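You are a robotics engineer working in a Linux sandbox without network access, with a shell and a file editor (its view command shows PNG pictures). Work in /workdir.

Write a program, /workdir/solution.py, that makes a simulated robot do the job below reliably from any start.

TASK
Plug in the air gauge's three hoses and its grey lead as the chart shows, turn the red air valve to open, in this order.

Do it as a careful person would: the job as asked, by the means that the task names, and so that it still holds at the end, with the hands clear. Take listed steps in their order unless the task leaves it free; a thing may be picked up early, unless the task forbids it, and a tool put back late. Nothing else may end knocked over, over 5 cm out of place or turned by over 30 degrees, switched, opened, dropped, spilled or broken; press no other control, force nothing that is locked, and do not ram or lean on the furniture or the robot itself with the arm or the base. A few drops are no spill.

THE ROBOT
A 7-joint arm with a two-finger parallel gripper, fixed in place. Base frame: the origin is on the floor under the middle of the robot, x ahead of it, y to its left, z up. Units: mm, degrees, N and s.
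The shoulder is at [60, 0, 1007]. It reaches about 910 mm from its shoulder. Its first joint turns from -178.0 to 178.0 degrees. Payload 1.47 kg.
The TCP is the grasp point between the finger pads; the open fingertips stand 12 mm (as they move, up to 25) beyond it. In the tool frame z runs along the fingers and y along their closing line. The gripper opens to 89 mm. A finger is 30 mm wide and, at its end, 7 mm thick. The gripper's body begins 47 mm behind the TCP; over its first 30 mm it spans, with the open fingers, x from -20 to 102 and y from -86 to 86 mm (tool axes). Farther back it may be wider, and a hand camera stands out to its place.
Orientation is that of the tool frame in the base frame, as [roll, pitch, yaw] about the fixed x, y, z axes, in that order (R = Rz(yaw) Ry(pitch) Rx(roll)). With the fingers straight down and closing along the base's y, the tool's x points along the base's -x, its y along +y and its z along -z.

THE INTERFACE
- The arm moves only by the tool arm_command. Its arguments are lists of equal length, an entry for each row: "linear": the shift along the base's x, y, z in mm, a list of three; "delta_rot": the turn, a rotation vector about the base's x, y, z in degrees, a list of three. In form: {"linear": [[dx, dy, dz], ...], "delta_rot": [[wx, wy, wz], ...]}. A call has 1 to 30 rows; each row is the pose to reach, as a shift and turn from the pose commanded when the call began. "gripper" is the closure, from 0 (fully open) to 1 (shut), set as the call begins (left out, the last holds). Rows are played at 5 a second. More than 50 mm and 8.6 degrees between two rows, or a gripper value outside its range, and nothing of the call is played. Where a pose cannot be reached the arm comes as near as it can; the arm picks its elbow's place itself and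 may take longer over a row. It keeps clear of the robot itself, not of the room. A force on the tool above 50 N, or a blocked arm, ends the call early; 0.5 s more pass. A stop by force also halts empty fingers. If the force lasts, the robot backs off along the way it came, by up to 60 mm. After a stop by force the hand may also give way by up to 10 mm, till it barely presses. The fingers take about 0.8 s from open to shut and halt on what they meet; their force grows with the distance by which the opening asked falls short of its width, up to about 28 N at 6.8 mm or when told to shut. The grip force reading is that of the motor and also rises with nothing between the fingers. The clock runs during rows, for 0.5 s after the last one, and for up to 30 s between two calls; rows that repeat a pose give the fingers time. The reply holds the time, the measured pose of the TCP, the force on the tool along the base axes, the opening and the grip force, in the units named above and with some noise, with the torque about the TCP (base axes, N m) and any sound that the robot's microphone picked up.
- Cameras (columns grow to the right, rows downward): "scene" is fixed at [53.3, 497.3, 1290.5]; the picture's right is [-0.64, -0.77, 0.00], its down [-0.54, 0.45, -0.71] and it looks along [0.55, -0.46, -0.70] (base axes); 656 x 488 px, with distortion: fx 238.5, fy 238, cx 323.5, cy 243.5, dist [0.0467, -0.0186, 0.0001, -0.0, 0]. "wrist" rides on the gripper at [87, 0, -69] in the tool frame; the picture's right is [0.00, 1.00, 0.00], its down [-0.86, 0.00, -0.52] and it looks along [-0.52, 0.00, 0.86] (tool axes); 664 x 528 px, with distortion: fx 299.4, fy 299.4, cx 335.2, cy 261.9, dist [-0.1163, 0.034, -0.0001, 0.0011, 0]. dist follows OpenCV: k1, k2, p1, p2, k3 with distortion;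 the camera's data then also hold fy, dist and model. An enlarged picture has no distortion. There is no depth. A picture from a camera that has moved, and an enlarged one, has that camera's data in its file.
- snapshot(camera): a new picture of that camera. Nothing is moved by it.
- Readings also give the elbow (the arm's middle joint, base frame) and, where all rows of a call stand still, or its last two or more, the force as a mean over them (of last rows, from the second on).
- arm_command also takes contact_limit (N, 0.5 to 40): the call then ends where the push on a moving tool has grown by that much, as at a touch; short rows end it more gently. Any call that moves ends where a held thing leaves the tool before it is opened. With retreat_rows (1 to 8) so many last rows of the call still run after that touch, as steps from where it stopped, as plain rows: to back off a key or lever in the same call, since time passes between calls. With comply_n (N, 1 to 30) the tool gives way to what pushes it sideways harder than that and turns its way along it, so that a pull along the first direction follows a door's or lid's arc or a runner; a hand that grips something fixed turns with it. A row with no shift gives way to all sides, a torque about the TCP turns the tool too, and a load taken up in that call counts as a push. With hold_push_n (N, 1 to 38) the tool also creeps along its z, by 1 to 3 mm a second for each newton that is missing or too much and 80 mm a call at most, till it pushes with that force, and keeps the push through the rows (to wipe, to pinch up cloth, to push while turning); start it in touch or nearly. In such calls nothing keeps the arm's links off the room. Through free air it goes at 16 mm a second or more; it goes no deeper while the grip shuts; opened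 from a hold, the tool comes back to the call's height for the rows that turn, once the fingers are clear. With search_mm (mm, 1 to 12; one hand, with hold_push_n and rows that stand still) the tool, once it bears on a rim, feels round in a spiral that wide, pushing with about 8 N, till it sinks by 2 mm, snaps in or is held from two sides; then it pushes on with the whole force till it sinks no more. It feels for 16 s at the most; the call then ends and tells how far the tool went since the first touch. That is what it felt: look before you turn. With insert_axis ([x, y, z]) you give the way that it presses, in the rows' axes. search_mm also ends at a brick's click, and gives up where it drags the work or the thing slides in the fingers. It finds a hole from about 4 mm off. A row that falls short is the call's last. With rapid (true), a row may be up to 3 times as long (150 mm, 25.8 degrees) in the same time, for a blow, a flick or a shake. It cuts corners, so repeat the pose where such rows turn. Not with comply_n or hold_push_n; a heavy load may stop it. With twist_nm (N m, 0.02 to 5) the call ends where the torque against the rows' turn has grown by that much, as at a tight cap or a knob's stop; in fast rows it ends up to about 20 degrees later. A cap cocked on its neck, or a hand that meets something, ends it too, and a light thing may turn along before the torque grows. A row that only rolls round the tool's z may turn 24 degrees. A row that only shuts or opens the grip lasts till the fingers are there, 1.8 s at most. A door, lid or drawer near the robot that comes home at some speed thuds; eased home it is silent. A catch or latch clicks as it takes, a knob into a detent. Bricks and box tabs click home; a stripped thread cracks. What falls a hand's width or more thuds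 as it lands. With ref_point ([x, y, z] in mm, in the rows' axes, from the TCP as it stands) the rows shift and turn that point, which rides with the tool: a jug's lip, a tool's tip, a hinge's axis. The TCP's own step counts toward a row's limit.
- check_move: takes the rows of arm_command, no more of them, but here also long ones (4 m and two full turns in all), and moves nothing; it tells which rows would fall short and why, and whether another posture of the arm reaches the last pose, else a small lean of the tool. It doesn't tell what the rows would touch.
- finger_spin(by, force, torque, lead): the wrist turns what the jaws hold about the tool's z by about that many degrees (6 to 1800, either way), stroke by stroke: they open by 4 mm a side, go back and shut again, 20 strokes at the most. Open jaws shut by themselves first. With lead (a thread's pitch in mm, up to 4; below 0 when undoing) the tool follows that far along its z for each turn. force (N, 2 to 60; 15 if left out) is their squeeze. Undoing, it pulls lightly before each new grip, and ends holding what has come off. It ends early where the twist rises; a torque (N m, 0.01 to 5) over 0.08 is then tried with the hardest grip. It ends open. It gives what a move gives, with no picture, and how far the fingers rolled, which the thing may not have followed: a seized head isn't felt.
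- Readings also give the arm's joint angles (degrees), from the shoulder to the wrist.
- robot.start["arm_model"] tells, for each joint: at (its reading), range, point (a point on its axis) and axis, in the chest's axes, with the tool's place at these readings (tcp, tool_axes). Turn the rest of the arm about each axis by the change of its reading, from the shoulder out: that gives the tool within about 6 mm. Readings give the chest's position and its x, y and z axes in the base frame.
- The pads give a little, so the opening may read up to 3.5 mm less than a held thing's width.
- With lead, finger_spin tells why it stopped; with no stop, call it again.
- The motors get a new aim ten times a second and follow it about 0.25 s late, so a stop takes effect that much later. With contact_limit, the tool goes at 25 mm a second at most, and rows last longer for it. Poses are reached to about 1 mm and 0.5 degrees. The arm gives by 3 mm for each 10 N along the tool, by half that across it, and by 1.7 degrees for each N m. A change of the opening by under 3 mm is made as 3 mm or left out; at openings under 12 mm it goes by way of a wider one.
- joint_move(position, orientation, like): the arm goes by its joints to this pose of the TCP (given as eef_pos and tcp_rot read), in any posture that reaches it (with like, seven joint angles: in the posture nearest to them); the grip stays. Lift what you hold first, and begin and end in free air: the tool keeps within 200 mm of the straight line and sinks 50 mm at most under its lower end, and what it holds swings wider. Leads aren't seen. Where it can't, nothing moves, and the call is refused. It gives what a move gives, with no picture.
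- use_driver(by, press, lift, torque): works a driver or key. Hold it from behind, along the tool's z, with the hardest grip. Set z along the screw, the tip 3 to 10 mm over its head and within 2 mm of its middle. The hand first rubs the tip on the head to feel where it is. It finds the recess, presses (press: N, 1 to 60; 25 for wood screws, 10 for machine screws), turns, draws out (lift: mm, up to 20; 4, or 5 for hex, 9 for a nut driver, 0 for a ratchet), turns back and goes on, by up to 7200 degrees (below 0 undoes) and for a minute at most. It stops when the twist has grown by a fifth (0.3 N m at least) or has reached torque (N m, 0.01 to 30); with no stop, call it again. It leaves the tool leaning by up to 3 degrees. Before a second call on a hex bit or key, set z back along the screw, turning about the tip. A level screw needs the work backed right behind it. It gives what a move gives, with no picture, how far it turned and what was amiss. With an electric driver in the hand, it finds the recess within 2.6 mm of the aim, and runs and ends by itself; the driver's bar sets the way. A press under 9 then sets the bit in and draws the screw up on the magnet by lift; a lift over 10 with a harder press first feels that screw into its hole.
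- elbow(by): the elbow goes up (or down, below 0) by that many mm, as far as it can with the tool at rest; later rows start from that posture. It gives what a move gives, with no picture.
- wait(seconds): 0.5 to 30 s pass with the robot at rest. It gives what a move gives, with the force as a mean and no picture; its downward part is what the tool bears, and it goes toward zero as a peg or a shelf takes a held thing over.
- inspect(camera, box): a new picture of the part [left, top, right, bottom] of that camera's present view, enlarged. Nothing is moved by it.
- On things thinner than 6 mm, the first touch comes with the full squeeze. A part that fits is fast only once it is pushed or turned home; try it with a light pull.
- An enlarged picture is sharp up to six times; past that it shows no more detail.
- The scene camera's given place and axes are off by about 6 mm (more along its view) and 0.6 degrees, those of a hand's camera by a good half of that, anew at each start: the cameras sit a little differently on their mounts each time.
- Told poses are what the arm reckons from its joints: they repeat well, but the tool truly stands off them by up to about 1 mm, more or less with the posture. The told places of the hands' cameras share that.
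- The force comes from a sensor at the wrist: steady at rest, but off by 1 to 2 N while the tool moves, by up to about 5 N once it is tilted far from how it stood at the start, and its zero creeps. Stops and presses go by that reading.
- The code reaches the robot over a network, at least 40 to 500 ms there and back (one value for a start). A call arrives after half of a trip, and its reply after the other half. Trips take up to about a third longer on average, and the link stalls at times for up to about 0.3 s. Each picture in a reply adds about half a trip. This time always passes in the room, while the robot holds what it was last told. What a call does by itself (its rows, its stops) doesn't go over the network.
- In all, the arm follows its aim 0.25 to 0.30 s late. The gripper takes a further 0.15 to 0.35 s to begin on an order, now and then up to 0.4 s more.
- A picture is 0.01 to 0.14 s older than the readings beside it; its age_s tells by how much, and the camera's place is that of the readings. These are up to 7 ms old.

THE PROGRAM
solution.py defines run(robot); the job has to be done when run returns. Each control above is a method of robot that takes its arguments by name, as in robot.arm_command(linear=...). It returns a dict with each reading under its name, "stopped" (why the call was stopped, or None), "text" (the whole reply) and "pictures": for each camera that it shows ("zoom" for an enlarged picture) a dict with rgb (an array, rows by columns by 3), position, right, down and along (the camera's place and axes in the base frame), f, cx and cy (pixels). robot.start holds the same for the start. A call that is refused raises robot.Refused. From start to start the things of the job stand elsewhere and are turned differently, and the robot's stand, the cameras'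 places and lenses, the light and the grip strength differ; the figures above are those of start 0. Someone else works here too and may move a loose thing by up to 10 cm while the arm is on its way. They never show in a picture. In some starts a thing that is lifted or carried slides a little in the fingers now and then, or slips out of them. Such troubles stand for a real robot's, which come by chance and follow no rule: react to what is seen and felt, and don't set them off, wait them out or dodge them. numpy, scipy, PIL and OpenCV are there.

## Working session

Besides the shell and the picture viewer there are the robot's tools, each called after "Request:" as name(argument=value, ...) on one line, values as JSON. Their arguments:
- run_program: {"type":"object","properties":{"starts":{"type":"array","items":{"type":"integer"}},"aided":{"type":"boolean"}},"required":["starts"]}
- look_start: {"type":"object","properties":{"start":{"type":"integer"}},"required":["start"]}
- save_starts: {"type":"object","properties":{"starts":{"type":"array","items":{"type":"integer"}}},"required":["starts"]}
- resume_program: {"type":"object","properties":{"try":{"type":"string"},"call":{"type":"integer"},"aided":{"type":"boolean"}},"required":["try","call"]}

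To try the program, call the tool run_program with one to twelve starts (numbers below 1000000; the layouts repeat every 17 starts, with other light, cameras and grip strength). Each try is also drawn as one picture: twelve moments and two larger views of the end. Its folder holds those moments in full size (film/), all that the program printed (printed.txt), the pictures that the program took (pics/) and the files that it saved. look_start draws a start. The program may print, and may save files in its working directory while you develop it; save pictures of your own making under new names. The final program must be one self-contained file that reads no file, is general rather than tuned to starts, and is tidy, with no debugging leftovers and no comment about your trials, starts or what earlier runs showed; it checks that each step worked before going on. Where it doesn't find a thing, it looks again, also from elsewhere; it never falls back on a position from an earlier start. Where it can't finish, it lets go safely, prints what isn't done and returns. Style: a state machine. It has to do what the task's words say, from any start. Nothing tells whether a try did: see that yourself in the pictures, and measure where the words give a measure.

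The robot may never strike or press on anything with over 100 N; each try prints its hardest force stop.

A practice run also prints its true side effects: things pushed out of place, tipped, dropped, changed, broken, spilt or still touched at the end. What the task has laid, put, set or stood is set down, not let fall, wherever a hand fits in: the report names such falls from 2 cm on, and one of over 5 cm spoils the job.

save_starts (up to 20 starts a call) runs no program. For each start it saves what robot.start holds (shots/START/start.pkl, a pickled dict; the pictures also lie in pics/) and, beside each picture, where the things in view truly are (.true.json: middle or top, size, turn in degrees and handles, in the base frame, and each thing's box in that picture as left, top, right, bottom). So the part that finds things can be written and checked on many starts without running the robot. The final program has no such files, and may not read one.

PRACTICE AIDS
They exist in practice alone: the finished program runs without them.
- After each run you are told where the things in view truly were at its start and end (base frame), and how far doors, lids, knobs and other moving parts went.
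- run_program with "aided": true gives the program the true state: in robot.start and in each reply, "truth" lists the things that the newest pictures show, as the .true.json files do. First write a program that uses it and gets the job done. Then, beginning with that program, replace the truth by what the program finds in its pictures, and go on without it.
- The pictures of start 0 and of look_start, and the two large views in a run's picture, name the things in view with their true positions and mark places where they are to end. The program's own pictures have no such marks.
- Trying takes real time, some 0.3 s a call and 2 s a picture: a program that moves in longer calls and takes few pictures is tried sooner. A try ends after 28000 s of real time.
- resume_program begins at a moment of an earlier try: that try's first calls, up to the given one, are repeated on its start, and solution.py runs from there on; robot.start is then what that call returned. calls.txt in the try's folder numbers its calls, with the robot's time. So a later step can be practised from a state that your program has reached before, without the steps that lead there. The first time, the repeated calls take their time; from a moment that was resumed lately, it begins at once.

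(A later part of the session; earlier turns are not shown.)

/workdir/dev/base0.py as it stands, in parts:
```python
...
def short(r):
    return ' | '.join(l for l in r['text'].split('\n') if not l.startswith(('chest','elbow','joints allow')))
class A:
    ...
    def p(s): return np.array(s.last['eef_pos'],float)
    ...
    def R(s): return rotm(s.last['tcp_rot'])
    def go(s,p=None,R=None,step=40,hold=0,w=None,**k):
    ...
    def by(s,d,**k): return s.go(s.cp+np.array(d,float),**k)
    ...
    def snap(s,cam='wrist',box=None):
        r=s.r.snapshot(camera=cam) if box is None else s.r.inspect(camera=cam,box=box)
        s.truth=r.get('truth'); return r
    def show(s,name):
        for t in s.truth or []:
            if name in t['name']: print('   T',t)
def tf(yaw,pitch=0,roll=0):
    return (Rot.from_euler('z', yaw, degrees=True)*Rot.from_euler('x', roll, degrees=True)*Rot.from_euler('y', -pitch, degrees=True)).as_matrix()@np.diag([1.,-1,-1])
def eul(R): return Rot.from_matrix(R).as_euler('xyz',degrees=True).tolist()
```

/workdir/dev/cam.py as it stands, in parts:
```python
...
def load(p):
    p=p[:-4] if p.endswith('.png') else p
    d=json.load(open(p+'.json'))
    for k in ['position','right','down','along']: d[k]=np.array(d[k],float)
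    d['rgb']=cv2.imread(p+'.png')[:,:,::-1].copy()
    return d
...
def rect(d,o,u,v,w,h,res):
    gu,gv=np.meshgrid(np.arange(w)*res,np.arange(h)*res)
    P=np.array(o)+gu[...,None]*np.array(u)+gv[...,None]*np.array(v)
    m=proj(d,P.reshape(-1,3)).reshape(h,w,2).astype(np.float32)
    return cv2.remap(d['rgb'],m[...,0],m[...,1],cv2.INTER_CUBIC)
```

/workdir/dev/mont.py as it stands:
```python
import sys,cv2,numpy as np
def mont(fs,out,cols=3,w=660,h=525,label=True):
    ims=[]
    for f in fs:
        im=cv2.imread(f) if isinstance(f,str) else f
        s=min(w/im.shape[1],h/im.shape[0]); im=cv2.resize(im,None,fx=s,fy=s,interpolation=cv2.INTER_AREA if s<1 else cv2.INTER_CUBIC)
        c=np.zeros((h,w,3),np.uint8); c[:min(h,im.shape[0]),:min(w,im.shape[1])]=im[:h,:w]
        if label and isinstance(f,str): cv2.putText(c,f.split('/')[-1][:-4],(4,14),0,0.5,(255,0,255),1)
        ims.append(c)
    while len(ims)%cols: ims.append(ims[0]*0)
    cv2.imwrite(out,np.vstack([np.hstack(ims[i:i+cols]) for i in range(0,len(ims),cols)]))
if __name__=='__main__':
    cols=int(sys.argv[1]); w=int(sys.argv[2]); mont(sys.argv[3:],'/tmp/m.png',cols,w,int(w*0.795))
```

```bash
cd /workdir; cat dev/base0.py > solution.py; cat >> solution.py <<'EOF'
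def jm(a,p,R,like):
    a.last=a.r.joint_move(position=list(p),orientation=eul(R),like=like); a.cp=a.p; a.cR=a.R; print('jm',short(a.last))
def run(robot):
    a=A(robot)
    jm(a,[330,-420,1000],tf(20,0),[-55,0,0,100,0,90,-75])
    def zoom():
        c=robot.start['pictures']['scene']; v=a.p+[0,0,60]-c['position']
        u=c['cx']+c['f']*(v@c['right'])/(v@c['along']); w=c['cy']+c['f']*(v@c['down'])/(v@c['along'])
        a.snap('scene',[int(u-90),int(w-75),int(u+90),int(w+60)])
    a.go([330,-400,1050],tf(20,0,30),w=16); zoom()
    a.go([330,-400,1050],tf(-70,-30,0)); zoom()
    a.go([330,-400,1000],tf(0,0),w=89)
    for y,yaw,pitch,z in [(-480,0,40,900),(-300,0,40,900),(-120,0,40,900),(20,0,35,900)]:
        a.go([420,y,z],tf(yaw,pitch)); a.snap()
    a.go([400,-100,1000],tf(0,25)); a.snap()
    a.go([400,-400,1000],tf(0,25)); a.snap()
    a.go([440,-300,900],tf(-70,15)); a.snap()
    a.go([440,-100,900],tf(70,15)); a.snap()
    # red left plug
    a.go([397,103,850],tf(96,15),w=28)
    u=np.array([np.cos(np.radians(96)),np.sin(np.radians(96)),0])
    g=np.array([397,103,0])-u*12
    a.go(g+[0,0,800],hold=1); a.snap(); a.snap(box=[255,270,415,430])
    a.by([0,0,-40],contact_limit=4,step=5)
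    a.by([0,0,1])
    a.go(w=0,hold=3); a.show('red hose plug')
    a.by([0,0,60]); a.snap(); a.snap(box=[255,270,415,430]); a.show('red hose plug')
    a.go([440,-75,820],tf(0,15)); a.snap(); a.show('red hose plug')
    t=[t for t in a.truth if t['name']=='red hose plug']; t=min(t,key=lambda t:np.linalg.norm(np.array(t['centre'])-a.p))
    off=a.p-np.array(t['centre']); print(off)
    a.go(np.array([480,-75,780])+off); a.snap(); a.snap(box=[255,270,415,430])
    a.by([24,0,0],contact_limit=7,step=4)
    a.go(hold=8,hold_push_n=24,insert_axis=[1,0,0])
    a.snap(); a.snap('scene',[290,190,420,290]); a.show('red hose plug')
    a.go(w=28,hold=3)
    a.by([-10,0,60]); a.snap()
    a.go([560,25,900],tf(0,0),w=50); a.snap()
    a.go([613,25,900],tf(60,0),w=50); a.snap()
EOF
cat > dev/pr.sh <<'EOF'
d=$(ls -d /workdir/runs/* | tail -1); echo $d; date
sed 's/wrist_force[^|]*|//; s/grasp_force[^|]*|//; s/torque[^|]*|//; s/tcp_rot[^|]*|//' $d/printed.txt | cut -c1-${1:-330}; ls $d/pics/*.png | xargs -n1 basename | tr '\n' ' '
EOF
echo "    print(' '*1500)" >> solution.py
```

```text
(no output)
```

Request:
run_program(starts=[1], aided=true)

```text
start 1: the program ran to its end; ended at 69 s after 48 calls; force stops 0; side effects: none; picture: runs/006_start1/film.png
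truly, at the start (base frame, mm): blue hose middle [370.0, -171.0, 743.0]; blue hose plug middle [359.0, 63.0, 747.0], turned 3.0 degrees; blue hose plug middle [381.0, -405.0, 747.0], turned 3.0 degrees; red hose middle [424.0, -129.0, 743.0]; red hose plug middle [397.0, 103.0, 747.0], turned 6.0 degrees; red hose plug middle [449.0, -362.0, 747.0], turned 6.0 degrees; yellow hose middle [319.0, -400.0, 743.0]; yellow hose plug middle [309.0, -166.0, 747.0], turned 2.0 degrees; yellow hose plug middle [329.0, -634.0, 747.0], turned 2.0 degrees; grey lead middle [443.0, -470.0, 745.0]; grey lead plug middle [460.0, -239.0, 748.0], turned -12.0 degrees; grey lead plug middle [445.0, -704.0, 747.0], turned 1.0 degrees; red air valve middle [612.0, 26.0, 825.0], turned to 0.0 degrees (shut 0.0, open 90.0)
truly, at the end (base frame, mm): blue hose middle [370.0, -171.0, 743.0]; blue hose plug middle [359.0, 63.0, 747.0], turned 3.0 degrees; blue hose plug middle [381.0, -405.0, 747.0], turned 3.0 degrees; red hose middle [408.0, -181.0, 752.0]; red hose plug middle [497.0, -75.0, 779.0], turned -91.0 degrees; red hose plug middle [478.0, -380.0, 747.0], turned 16.0 degrees; yellow hose middle [319.0, -400.0, 743.0]; yellow hose plug middle [309.0, -166.0, 747.0], turned 2.0 degrees; yellow hose plug middle [329.0, -634.0, 747.0], turned 2.0 degrees; grey lead middle [443.0, -470.0, 744.0]; grey lead plug middle [460.0, -238.0, 748.0], turned -10.0 degrees; grey lead plug middle [445.0, -704.0, 747.0], turned 1.0 degrees; red air valve middle [612.0, 26.0, 825.0], turned to 0.0 degrees (shut 0.0, open 90.0); connection chart middle [802.0, -215.0, 918.0], turned -78.0 degrees
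truly, parts that move: red air valve turns from 0 (shut) to 90 (open) degrees: 0 at the start, 0 to 0 on the way, 0 at the end
: [-0.1, 0.1, 0.4] | mean force: [-0.75, 0.06, 0.88] | torque: [-0.02, 0.01, -0.01] | width: 28.5 | grasp_force: 0.1 | joint angles: [-35.5, 6.1, 24.5, 147.7, -0.5, 13.9, -11.0]
go [475.8 -74.5 859.3] {} -> t: 63.6 | eef_pos: [487.8, -73.2, 861.2] | tcp_rot: [-179.9, -15.1, 0.0] | wrist_force: [0.0, 0.2, 0.2] | torque: [-0.01, 0.01, -0.01] | width: 28.5 | grasp_force: 0.1 | joint angles: [-36.3, -5.5, 26.7, 147.0, 12.7, 23.5, -20.4]
go [560.  25. 900.] {'gripper': 0.4382022471910112} -> t: 65.8 | eef_pos: [572.2, 26.2, 901.9] | tcp_rot: [180.0, -0.1, 0.1] | wrist_force: [-0.1, 0.3, 0.0] | torque: [-0.03, -0.01, 0.0] | width: 50.3 | grasp_force: 0.1 | joint angles: [-27.8, 14.0, 32.8, 113.1, -9.3, 55.3, 9.5]
go [613.  25. 900.] {'gripper': 0.4382022471910112} -> t: 68.6 | eef_pos: [625.3, 26.3, 901.5] | tcp_rot: [-179.9, -0.1, 60.3] | wrist_force: [0.0, 0.2, 0.2] | torque: [-0.02, 0.0, 0.01] | width: 50.3 | grasp_force: 0.0 | joint angles: [-31.2, 27.0, 40.1, 99.0, -19.4, 61.1, -44.9]
```

```bash
cd /workdir; sh dev/pr.sh
```

```text
/workdir/runs/006_start1
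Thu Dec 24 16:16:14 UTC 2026
jm t: 4.7 | eef_pos: [329.9, -419.9, 1000.3] |    width: 88.8 |  joint angles: [-52.1, 4.6, -5.4, 106.0, 0.4, 69.5, -77.3]
go [ 330. -400. 1050.] {'gripper': 0.8202247191011236} -> t: 6.5 | eef_pos: [330.0, -400.3, 1049.3] |    width: 16.3 |  joint angles: [-55.8, 30.0, -5.5, 62.0, 8.2, 117.6, -79.5]
go [ 330. -400. 1050.] {} -> t: 10.1 | eef_pos: [330.4, -400.2, 1050.1] |    width: 16.3 |  joint angles: [-45.8, 31.0, -21.3, 61.9, 13.8, 118.3, 6.0]
go [ 330. -400. 1000.] {'gripper': 0.0} -> t: 13.4 | eef_pos: [330.4, -399.8, 1000.1] |    width: 88.4 |  joint angles: [-40.9, 1.5, -15.2, 109.8, 0.5, 68.9, -56.7]
go [ 420. -480.  900.] {} -> t: 15.2 | eef_pos: [419.4, -481.2, 901.2] |    width: 88.4 |  joint angles: [-56.4, 20.0, -6.6, 110.4, 57.8, 45.1, -103.6]
go [ 420. -300.  900.] {} -> t: 17.5 | eef_pos: [420.2, -300.0, 899.5] |    width: 88.4 |  joint angles: [-46.5, -5.1, 0.1, 143.1, 68.5, 30.0, -104.6]
go [ 420. -120.  900.] {} -> t: 19.8 | eef_pos: [419.7, -119.5, 899.8] |    width: 88.4 |  joint angles: [-31.9, -27.0, 18.3, 164.0, 84.1, 16.2, -90.7]
go [420.  20. 900.] {} -> t: 21.9 | eef_pos: [419.4, 20.3, 899.3] |    width: 88.4 |  joint angles: [-25.6, -38.1, 46.0, 168.6, 70.2, 14.8, -43.7]
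go [ 400. -100. 1000.] {} -> t: 23.9 | eef_pos: [399.4, -100.2, 999.8] |    width: 88.4 |  joint angles: [-47.2, -46.1, 23.0, 154.1, 36.5, 51.4, -46.7]
go [ 400. -400. 1000.] {} -> t: 26.9 | eef_pos: [399.2, -400.2, 999.2] |    width: 88.4 |  joint angles: [-59.5, -0.2, 2.4, 117.4, 27.1, 51.9, -72.2]
go [ 440. -300.  900.] {} -> t: 29.9 | eef_pos: [440.4, -299.7, 899.5] |    width: 88.4 |  joint angles: [-53.4, 0.2, 17.7, 132.7, -15.4, 35.4, 45.9]
go [ 440. -100.  900.] {} -> t: 34.8 | eef_pos: [440.4, -100.0, 899.5] |    width: 88.4 |  joint angles: [-30.8, -9.1, 8.8, 139.1, 21.0, 52.2, -105.9]
go [397. 103. 850.] {'gripper': 0.6853932584269663} -> t: 38.0 | eef_pos: [397.3, 101.9, 849.5] |    width: 28.1 |  joint angles: [-15.4, -12.4, 25.5, 150.6, 30.3, 44.0, -109.2]
go [398.3  91.1 800. ] {} -> t: 39.4 | eef_pos: [399.0, 90.4, 799.0] |    width: 28.1 |  joint angles: [-15.4, -3.1, 25.2, 152.6, 30.9, 33.1, -113.0]
go [398.3  91.1 760. ] {'contact_limit': 4} -> t: 42.7 | eef_pos: [399.0, 89.9, 768.1] |    width: 28.1 |  joint angles: [-14.9, 3.6, 25.2, 152.9, 31.6, 26.3, -114.7] | stopped in row 8: the force on the tool changed by as much as was asked; the commanded pose now lies on the row's line, as far along as the tool got
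go [399.   89.9 769.1] {} -> t: 44.4 | eef_pos: [398.7, 90.7, 769.1] |    width: 28.1 |  joint angles: [-14.8, 3.3, 25.3, 153.0, 31.7, 26.4, -114.6]
go [399.   89.9 769.1] {'gripper': 1.0} -> t: 46.7 | eef_pos: [398.7, 90.6, 769.0] |   mean force: [-0.07, 0.23, 0.1] |  width: 16.3 |  joint angles: [-14.8, 3.3, 25.3, 153.0, 31.7, 26.4, -114.6]
   T {'name': 'red hose plug', 'centre': [397.0, 103.0, 747.0], 'size': [17.0, 14.0, 52.0], 'yaw': 6.0, 'tilt': 90, 'foot_top_z': [740.0, 754.0]}
   T {'name': 'red hose plug', 'centre': [449.0, -362.0, 747.0], 'size': [17.0, 14.0, 52.0], 'yaw': 6.0, 'tilt': 90, 'foot_top_z': [740.0, 754.0]}
go [399.   89.9 829.1] {} -> t: 48.0 | eef_pos: [397.8, 90.9, 829.3] |    width: 16.3 |  joint angles: [-15.0, -9.1, 24.1, 151.9, 30.1, 39.7, -111.3]
   T {'name': 'red hose plug', 'centre': [397.0, 104.0, 807.0], 'size': [17.0, 14.0, 52.0], 'yaw': 6.0, 'tilt': 90, 'foot_top_z': [800.0, 815.0]}
   T {'name': 'red hose plug', 'centre': [449.0, -357.0, 748.0], 'size': [17.0, 14.0, 52.0], 'yaw': 6.0, 'tilt': 91, 'foot_top_z': [740.0, 755.0]}
go [440. -75. 820.] {} -> t: 52.1 | eef_pos: [440.3, -73.4, 820.4] |    width: 16.6 |  joint angles: [-35.4, -6.8, 26.7, 157.2, 21.1, 14.9, -28.7]
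   T {'name': 'red hose plug', 'centre': [452.0, -74.0, 799.0], 'size': [17.0, 14.0, 52.0], 'yaw': -89.0, 'tilt': 90, 'foot_top_z': [791.0, 806.0]}
   T {'name': 'red hose plug', 'centre': [465.0, -383.0, 748.0], 'size': [17.0, 14.0, 52.0], 'yaw': 8.0, 'tilt': 90, 'foot_top_z': [739.0, 758.0]}
[-11.7   0.6  21.4]
go [468.3 -74.4 801.4] {} -> t: 53.6 | eef_pos: [468.0, -73.2, 801.7] |    width: 16.6 |  joint angles: [-37.8, 2.2, 27.8, 152.8, 8.5, 10.5, -18.4]
go [492.3 -74.4 801.4] {'contact_limit': 7} -> t: 56.1 | eef_pos: [477.3, -74.0, 800.9] |    width: 16.3 |  joint angles: [-37.3, 3.9, 26.8, 151.0, 5.0, 10.7, -15.6] | stopped in row 5: the force on the tool changed by as much as was asked; the commanded pose now lies on the row's line, as far along as the tool got
go [477.3 -74.  800.9] {'hold_push_n': 24, 'insert_axis': [1, 0, 0]} -> t: 58.7 | eef_pos: [485.8, -74.5, 799.3] |   mean force: [-17.83, -2.05, 6.44] |  width: 16.6 |  joint angles: [-35.7, 6.0, 24.7, 147.9, -0.1, 13.6, -11.3]
   T {'name': 'red hose plug', 'centre': [497.0, -75.0, 778.0], 'size': [17.0, 14.0, 52.0], 'yaw': -90.0, 'tilt': 95, 'foot_top_z': [768.0, 788.0]}
   T {'name': 'red hose plug', 'centre': [475.0, -381.0, 747.0], 'size': [17.0, 14.0, 52.0], 'yaw': 14.0, 'tilt': 90, 'foot_top_z': [740.0, 754.0]}
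go [485.8 -74.5 799.3] {'gripper': 0.6853932584269663} -> t: 62.2 | eef_pos: [486.4, -74.4, 798.9] |   mean force: [-0.75, 0.06, 0.88] |  width: 28.5 |  joint angles: [-35.5, 6.1, 24.5, 147.7, -0.5, 13.9, -11.0]
go [475.8 -74.5 859.3] {} -> t: 63.6 | eef_pos: [487.8, -73.2, 861.2] |    width: 28.5 |  joint angles: [-36.3, -5.5, 26.7, 147.0, 12.7, 23.5, -20.4]
go [560.  25. 900.] {'gripper': 0.4382022471910112} -> t: 65.8 | eef_pos: [572.2, 26.2, 901.9] |    width: 50.3 |  joint angles: [-27.8, 14.0, 32.8, 113.1, -9.3, 55.3, 9.5]
go [613.  25. 900.] {'gripper': 0.4382022471910112} -> t: 68.6 | eef_pos: [625.3, 26.3, 901.5] |    width: 50.3 |  joint angles: [-31.2, 27.0, 40.1, 99.0, -19.4, 61.1, -44.9]
                                                                                                                                                                                                                                                                                                                                          
000_scene.png 000_wrist.png 004_zoom.png 006_zoom.png 010_wrist.png 012_wrist.png 015_wrist.png 017_wrist.png 019_wrist.png 022_wrist.png 024_wrist.png 027_wrist.png 030_wrist.png 031_zoom.png 038_wrist.png 039_zoom.png 042_wrist.png 044_wrist.png 045_zoom.png 049_wrist.png 050_zoom.png 053_wrist.png 056_wrist.png 058_wrist.png 
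```

```bash
cd /workdir/runs/006_start1/pics; python3 ../../../dev/mont.py 4 490 004_zoom.png 006_zoom.png 010_wrist.png 012_wrist.png 017_wrist.png 019_wrist.png 022_wrist.png 024_wrist.png 030_wrist.png 039_zoom.png 042_wrist.png 045_zoom.png 049_wrist.png 050_zoom.png 056_wrist.png 058_wrist.png
```

```text
(no output)
```

View /tmp/m.png

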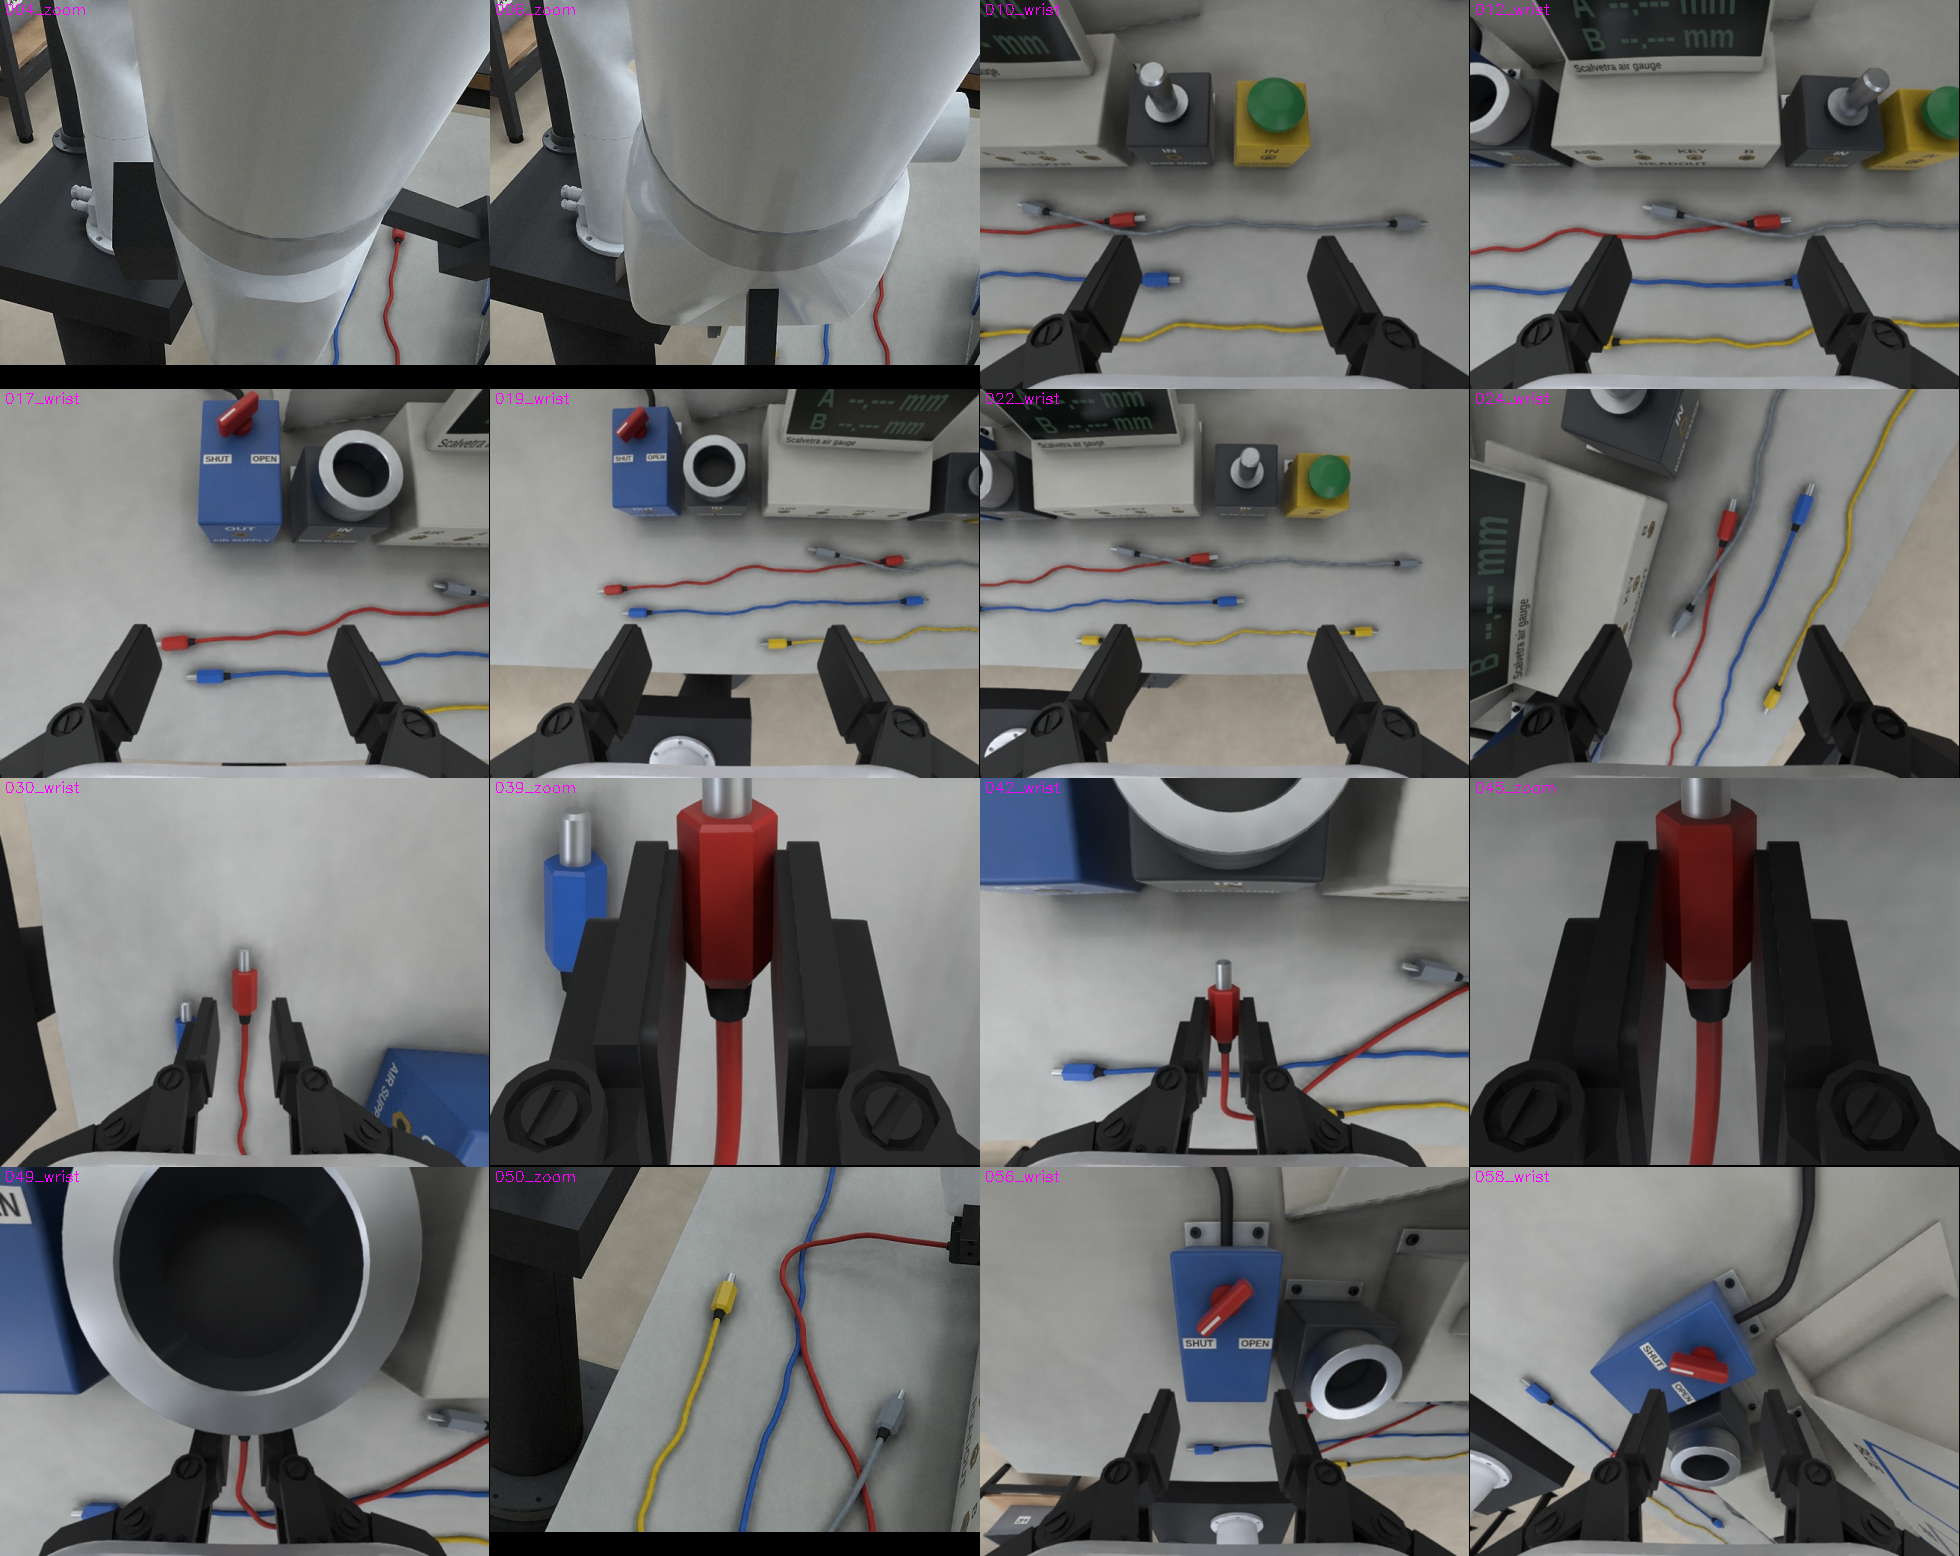

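```bash
cd /workdir; python3 - <<'EOF'
import pickle,numpy as np
for i in [3,5,7,8,12,16]:
    s=pickle.load(open(f'shots/{i}/start.pkl','rb')); c=s['pictures']['scene']; print(i,c['position'],c['along'],c['f'],s['eef_pos'])
EOF
cat dev/base0.py > solution.py; cat >> solution.py <<'EOF'
def run(robot):
    a=A(robot)
    c=robot.start['pictures']['scene']
    def zoom():
        v=a.p-a.R[:,2]*65-c['position']; k=c['f']/(v@c['along'])
        u=c['cx']+k*(v@c['right']); w=c['cy']+k*(v@c['down'])
        a.snap('scene',[int(u-150*k),int(w-110*k),int(u+150*k),int(w+110*k)])
        print(a.p.tolist(),a.last['tcp_rot'])
    P=a.p+[0,0,30]
    v=P+[0,0,60]-c['position']; az=np.degrees(np.arctan2(v[1],v[0])); el=np.degrees(np.arctan2(-v[2],np.hypot(*v[:2])))
    print(az,el)
    a.go(P,tf(az+180,0),w=16); zoom()
    a.go(P,tf(az+90,0),w=16); zoom()
    a.go(P,tf(az,0),w=30); zoom()
    print(' '*1500)
EOF
```

```text
3 [ 222.3 -495.4 1291.8] [ 0.3816  0.7868 -0.4851] 301.1 [237.2, 397.2, 1178.0]
5 [  51.7  645.6 1291.1] [ 0.2886 -0.7433 -0.6035] 278.3 [314.6, 339.4, 1146.0]
7 [ 223.8 -496.1 1292.5] [ 0.6419  0.6799 -0.3546] 266.2 [373.5, 234.3, 1094.1]
8 [  51.3  497.2 1449.6] [ 0.22   -0.4721 -0.8536] 238.5 [450.0, 206.0, 1164.7]
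12 [ 401.8 -495.9 1450.9] [ 0.3057  0.7015 -0.6437] 282.2 [77.9, 352.7, 1142.4]
16 [ 219.4  495.3 1291.2] [-0.1016 -0.804  -0.5858] 283.0 [456.4, -73.2, 1111.4]
```

Request:
run_program(starts=[5])

```text
start 5: the program crashed; ended at 2 s after 2 calls; force stops 0; side effects: none; picture: runs/007_start5/film.png
truly, at the start (base frame, mm): blue hose middle [355.0, 249.0, 743.0]; blue hose plug middle [168.0, 390.0, 747.0], turned 52.0 degrees; blue hose plug middle [547.0, 114.0, 747.0], turned 53.0 degrees; red hose middle [410.0, 340.0, 743.0]; red hose plug middle [234.0, 494.0, 747.0], turned 49.0 degrees; red hose plug middle [585.0, 185.0, 747.0], turned 49.0 degrees; yellow hose middle [557.0, 81.0, 743.0]; yellow hose plug middle [432.0, 279.0, 747.0], turned 32.0 degrees; yellow hose plug middle [682.0, -117.0, 747.0], turned 32.0 degrees; grey lead middle [644.0, 34.0, 743.0]; grey lead plug middle [495.0, 214.0, 747.0], turned 40.0 degrees; grey lead plug middle [794.0, -146.0, 747.0], turned 40.0 degrees; red air valve middle [485.0, 522.0, 825.0], turned to 0.0 degrees (shut 0.0, open 90.0)
truly, at the end (base frame, mm): blue hose middle [355.0, 249.0, 743.0]; blue hose plug middle [168.0, 390.0, 747.0], turned 52.0 degrees; blue hose plug middle [547.0, 114.0, 747.0], turned 53.0 degrees; red hose middle [410.0, 340.0, 743.0]; red hose plug middle [234.0, 494.0, 747.0], turned 49.0 degrees; red hose plug middle [585.0, 185.0, 747.0], turned 49.0 degrees; yellow hose middle [557.0, 81.0, 743.0]; yellow hose plug middle [432.0, 279.0, 747.0], turned 32.0 degrees; yellow hose plug middle [682.0, -117.0, 747.0], turned 32.0 degrees; grey lead middle [644.0, 34.0, 743.0]; grey lead plug middle [495.0, 214.0, 747.0], turned 40.0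 degrees; grey lead plug middle [794.0, -146.0, 747.0], turned 40.0 degrees; red air valve middle [485.0, 522.0, 825.0], turned to 0.0 degrees (shut 0.0, open 90.0)
truly, parts that move: red air valve turns from 0 (shut) to 90 (open) degrees: 0 at the start, 0 to 0 on the way, 0 at the end
-49.35096914896639 7.774461742700458
go [ 314.6  339.4 1176. ] {'gripper': 0.8202247191011236} -> t: 2.0 | eef_pos: [314.6, 339.4, 1175.8] | tcp_rot: [179.8, 0.1, 130.8] | wrist_force: [-0.1, 0.1, 0.0] | torque: [-0.02, 0.0, 0.0] | width: 16.6 | grasp_force: 0.0 | joint angles: [49.0, -6.9, 3.8, 90.0, 0.3, 96.8, -78.0]
Traceback (most recent call last):
  File "solution.py", line 50, in run
    a.go(P,tf(az+180,0),w=16); zoom()
                               ~~~~^^
  File "solution.py", line 45, in zoom
    a.snap('scene',[int(u-150*k),int(w-110*k),int(u+150*k),int(w+110*k)])
    ~~~~~~^^^^^^^^^^^^^^^^^^^^^^^^^^^^^^^^^^^^^^^^^^^^^^^^^^^^^^^^^^^^^^^
  File "solution.py", line 31, in snap
    r=s.r.snapshot(camera=cam) if box is None else s.r.inspect(camera=cam,box=box)
                                                   ~~~~~~~~~~~^^^^^^^^^^^^^^^^^^^^
Refused: -6 is not a number from 0 to 488
```

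```bash
cd /workdir; sh dev/pr.sh 200; cd $(ls -d /workdir/runs/* | tail -1)/pics; python3 ../../../dev/mont.py 3 660 *zoom.png
```

```text
/workdir/runs/007_start5
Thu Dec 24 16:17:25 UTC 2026
-49.35096914896639 7.774461742700458
go [ 314.6  339.4 1176. ] {'gripper': 0.8202247191011236} -> t: 2.0 | eef_pos: [314.6, 339.4, 1175.8] |    width: 16.6 |  joint angles: [49.0, -6.9, 3.8, 90.0, 0.3, 96.8, -78.0]
Traceback (most recent call last):
  File "solution.py", line 50, in run
    a.go(P,tf(az+180,0),w=16); zoom()
                               ~~~~^^
  File "solution.py", line 45, in zoom
    a.snap('scene',[int(u-150*k),int(w-110*k),int(u+150*k),int(w+110*k)])
    ~~~~~~^^^^^^^^^^^^^^^^^^^^^^^^^^^^^^^^^^^^^^^^^^^^^^^^^^^^^^^^^^^^^^^
  File "solution.py", line 31, in snap
    r=s.r.snapshot(camera=cam) if box is None else s.r.inspect(camera=cam,box=box)
                                                   ~~~~~~~~~~~^^^^^^^^^^^^^^^^^^^^
Refused: -6 is not a number from 0 to 488
000_scene.png 000_wrist.png [ WARN:0@0.007] global loadsave.cpp:275 findDecoder imread_('*zoom.png'): can't open/read file: check file path/integrity
Traceback (most recent call last):
  File "/workdir/runs/007_start5/pics/../../../dev/mont.py", line 13, in <module>
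    cols=int(sys.argv[1]); w=int(sys.argv[2]); mont(sys.argv[3:],'/tmp/m.png',cols,w,int(w*0.795))
                                               ~~~~^^^^^^^^^^^^^^^^^^^^^^^^^^^^^^^^^^^^^^^^^^^^^^^
  File "/workdir/runs/007_start5/pics/../../../dev/mont.py", line 6, in mont
    s=min(w/im.shape[1],h/im.shape[0]); im=cv2.resize(im,None,fx=s,fy=s,interpolation=cv2.INTER_AREA if s<1 else cv2.INTER_CUBIC)
            ^^^^^^^^
AttributeError: 'NoneType' object has no attribute 'shape'
```

View /tmp/m.png

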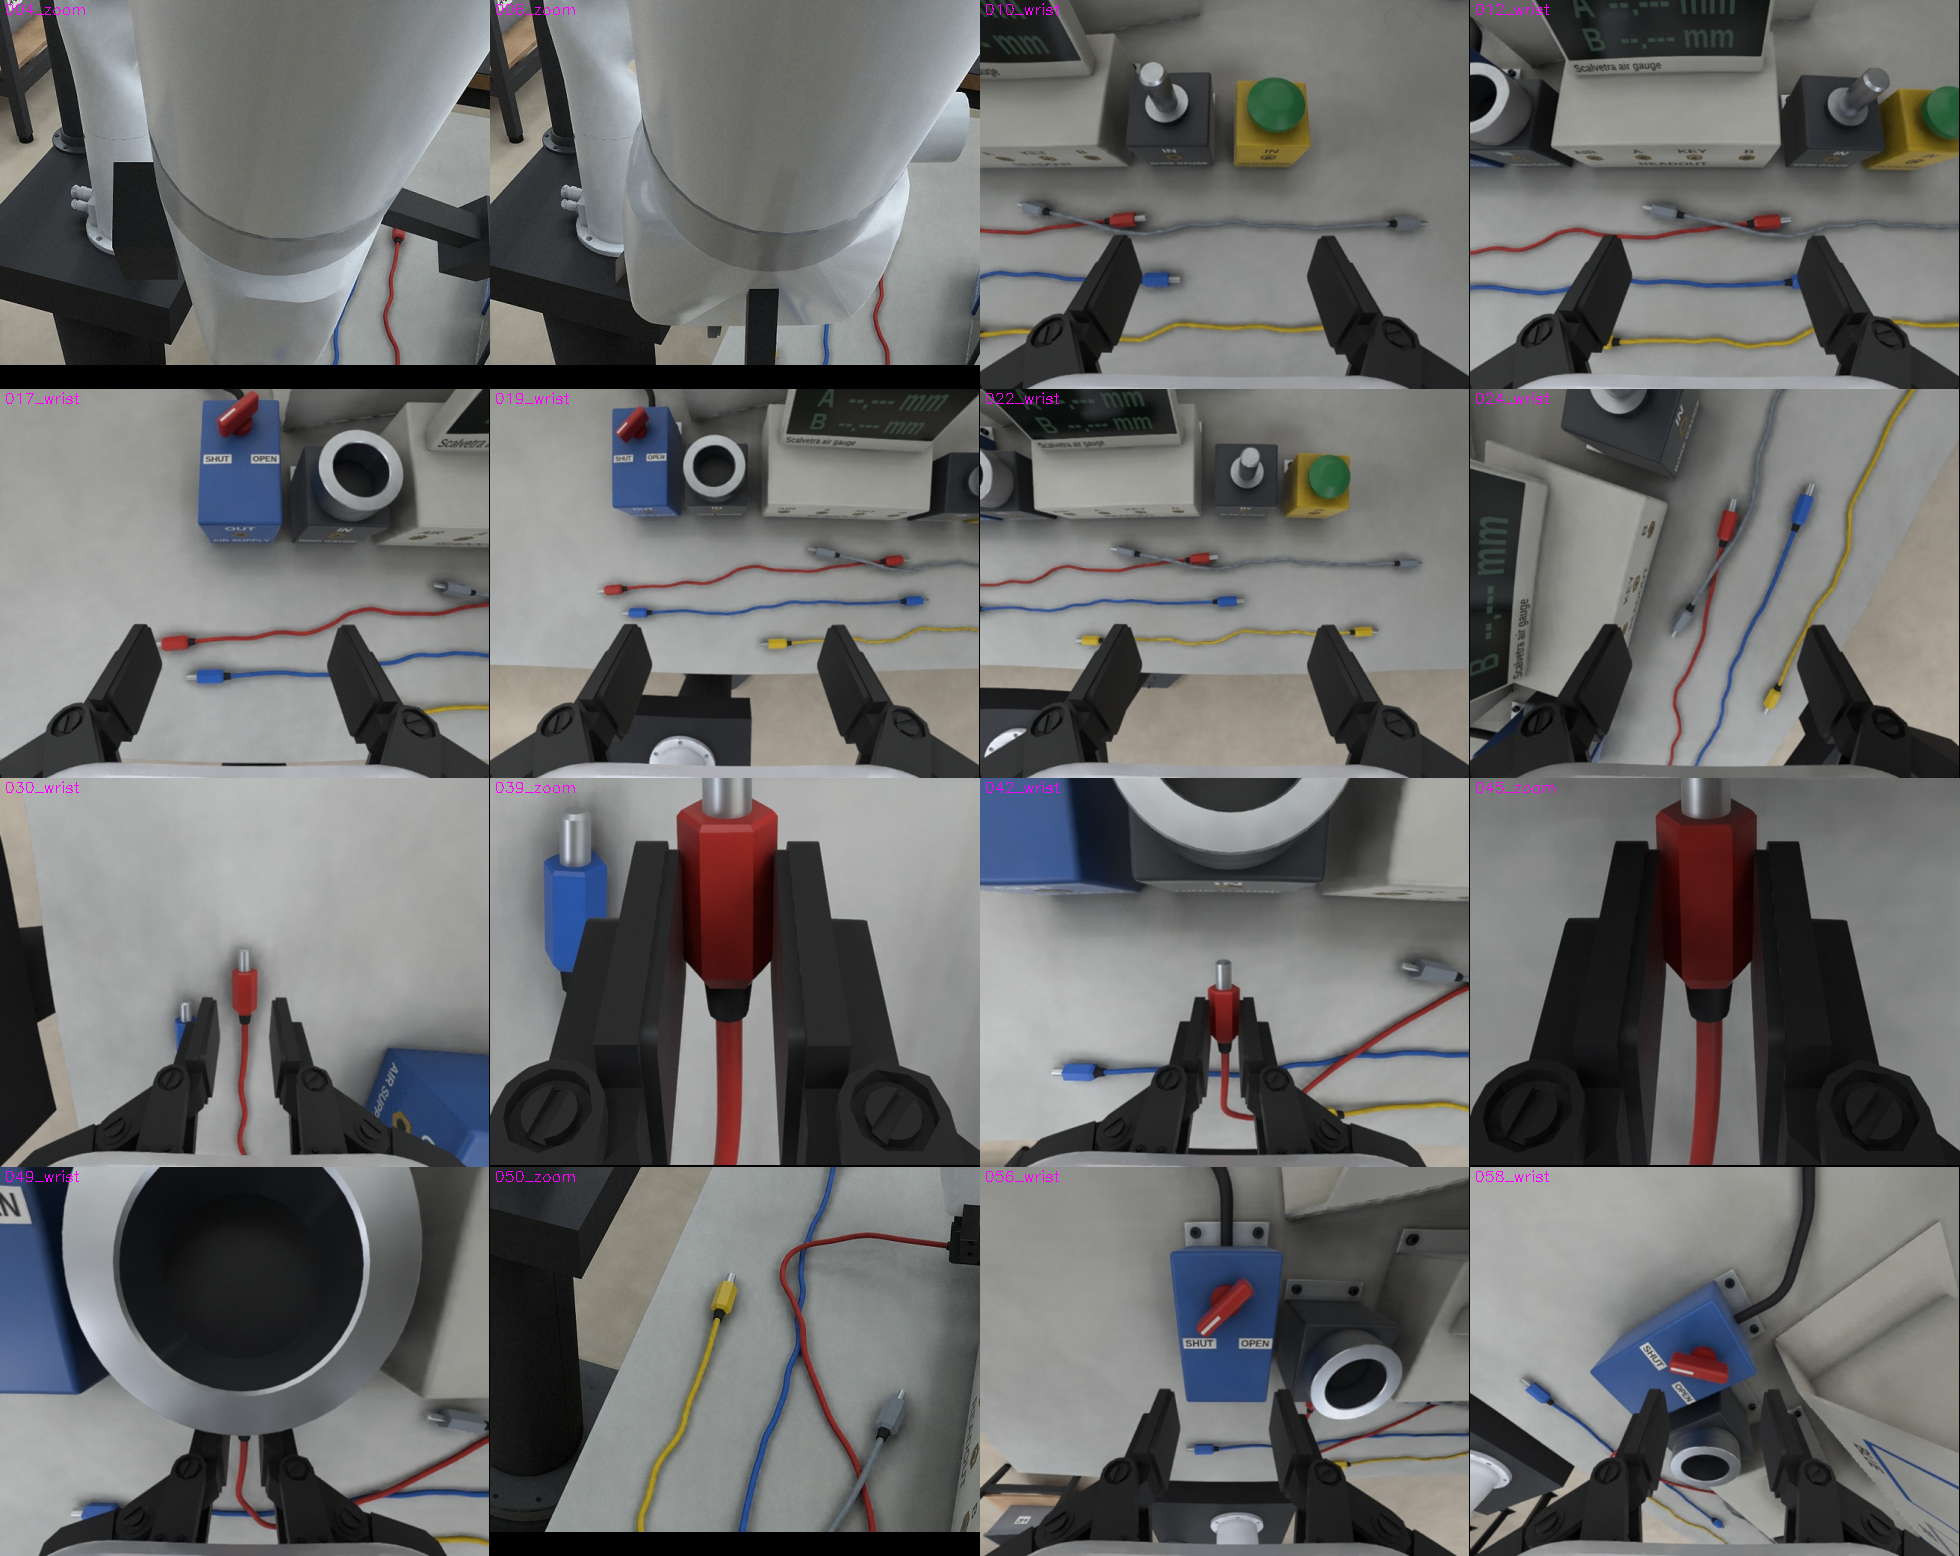

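```bash
cd /workdir; sed -i 's/int(w-110\*k)/max(0,int(w-110*k))/; s/P=a.p+\[0,0,30\]/P=a.p+[0,0,-10]/' solution.py
```

```text
(no output)
```

Request:
run_program(starts=[5], aided=true)

```text
start 5: the program ran to its end; ended at 8 s after 6 calls; force stops 0; side effects: none; picture: runs/008_start5/film.png
truly, at the start (base frame, mm): blue hose middle [355.0, 249.0, 743.0]; blue hose plug middle [168.0, 390.0, 747.0], turned 52.0 degrees; blue hose plug middle [547.0, 114.0, 747.0], turned 53.0 degrees; red hose middle [410.0, 340.0, 743.0]; red hose plug middle [234.0, 494.0, 747.0], turned 49.0 degrees; red hose plug middle [585.0, 185.0, 747.0], turned 49.0 degrees; yellow hose middle [557.0, 81.0, 743.0]; yellow hose plug middle [432.0, 279.0, 747.0], turned 32.0 degrees; yellow hose plug middle [682.0, -117.0, 747.0], turned 32.0 degrees; grey lead middle [644.0, 34.0, 743.0]; grey lead plug middle [495.0, 214.0, 747.0], turned 40.0 degrees; grey lead plug middle [794.0, -146.0, 747.0], turned 40.0 degrees; red air valve middle [485.0, 522.0, 825.0], turned to 0.0 degrees (shut 0.0, open 90.0)
truly, at the end (base frame, mm): blue hose middle [355.0, 249.0, 743.0]; blue hose plug middle [168.0, 390.0, 747.0], turned 52.0 degrees; blue hose plug middle [547.0, 114.0, 747.0], turned 53.0 degrees; red hose middle [410.0, 340.0, 743.0]; red hose plug middle [234.0, 494.0, 747.0], turned 49.0 degrees; red hose plug middle [585.0, 185.0, 747.0], turned 49.0 degrees; yellow hose middle [557.0, 81.0, 743.0]; yellow hose plug middle [432.0, 279.0, 747.0], turned 32.0 degrees; yellow hose plug middle [682.0, -117.0, 747.0], turned 32.0 degrees; grey lead middle [644.0, 34.0, 743.0]; grey lead plug middle [495.0, 214.0, 747.0], turned 40.0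 degrees; grey lead plug middle [794.0, -146.0, 747.0], turned 40.0 degrees; red air valve middle [485.0, 522.0, 825.0], turned to 0.0 degrees (shut 0.0, open 90.0)
truly, parts that move: red air valve turns from 0 (shut) to 90 (open) degrees: 0 at the start, 0 to 0 on the way, 0 at the end
8650693893
go [ 314.6  339.4 1136. ] {'gripper': 0.8202247191011236} -> t: 2.0 | eef_pos: [314.8, 339.7, 1135.5] | tcp_rot: [-179.8, 0.0, 130.8] | wrist_force: [0.0, 0.2, 0.1] | torque: [-0.02, 0.01, 0.0] | width: 16.6 | grasp_force: 0.0 | joint angles: [48.7, -8.8, 4.0, 98.7, 0.6, 90.3, -78.2]
[314.8, 339.7, 1135.5] [-179.8, 0.0, 130.8]
go [ 314.6  339.4 1136. ] {'gripper': 0.8202247191011236} -> t: 5.0 | eef_pos: [314.9, 339.6, 1135.8] | tcp_rot: [-179.8, 0.1, 40.4] | wrist_force: [0.1, 0.2, 0.0] | torque: [-0.04, 0.01, 0.0] | width: 16.6 | grasp_force: 0.0 | joint angles: [41.2, -9.1, 10.5, 98.8, 1.8, 90.2, 11.2]
[314.9, 339.6, 1135.8] [-179.8, 0.1, 40.4]
go [ 314.6  339.4 1136. ] {'gripper': 0.6629213483146068} -> t: 8.1 | eef_pos: [314.4, 339.6, 1136.7] | tcp_rot: [-179.8, 0.1, -49.4] | wrist_force: [-0.2, -0.1, 0.3] | torque: [0.01, -0.02, 0.0] | width: 30.2 | grasp_force: 0.0 | joint angles: [33.6, -9.6, 17.2, 99.0, 2.9, 90.0, 100.0]
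[314.4, 339.6, 1136.7] [-179.8, 0.1, -49.4]
```

```bash
cd /workdir; sh dev/pr.sh 120; cat > /tmp/t.py <<'EOF'
import sys,glob; sys.path.insert(0,'dev')
from cam import *
from scipy.spatial.transform import Rotation as Rot
d=sorted(glob.glob('runs/*'))[-1]
L=[l for l in open(d+'/printed.txt') if l.startswith('[')]
ims=[]
for f,l,ax in zip(sorted(glob.glob(d+'/pics/*zoom.png')),L,[1,0,1]):
    p,r=eval(l.replace('] [','],[')); R=Rot.from_euler('xyz',r,degrees=True).as_matrix(); c=load(f)
    u=R[:,ax]; v=R[:,2]
    im=rect(c,np.array(p)-u*130-v*160,u,v,650,500,0.4).copy()
    for t in range(-120,130,20):
        x=int((t+130)/0.4); cv2.line(im,(x,0),(x,500),(255,0,255) if t==0 else (0,200,0),1); cv2.putText(im,str(t),(x+1,495),0,0.35,(255,0,0),1)
    for t in range(-140,40,20):
        y=int((t+160)/0.4); cv2.line(im,(0,y),(650,y),(255,0,255) if t==0 else (0,200,0),1); cv2.putText(im,str(t),(0,y-1),0,0.35,(255,0,0),1)
    ims.append(im)
cv2.imwrite('/tmp/m.png',np.hstack(ims)[:,:,::-1])
EOF
python3 /tmp/t.py
```

```text
/workdir/runs/008_start5
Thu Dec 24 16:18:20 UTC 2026
-49.35096914896639 13.259428650693893
go [ 314.6  339.4 1136. ] {'gripper': 0.8202247191011236} -> t: 2.0 | eef_pos: [314.8, 339.7, 1135.5] |    width: 16.6 |
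[314.8, 339.7, 1135.5] [-179.8, 0.0, 130.8]
go [ 314.6  339.4 1136. ] {'gripper': 0.8202247191011236} -> t: 5.0 | eef_pos: [314.9, 339.6, 1135.8] |    width: 16.6 |
[314.9, 339.6, 1135.8] [-179.8, 0.1, 40.4]
go [ 314.6  339.4 1136. ] {'gripper': 0.6629213483146068} -> t: 8.1 | eef_pos: [314.4, 339.6, 1136.7] |    width: 30.2 |
[314.4, 339.6, 1136.7] [-179.8, 0.1, -49.4]
                                                                                                                        
000_scene.png 000_wrist.png 002_zoom.png 005_zoom.png 007_zoom.png 
```

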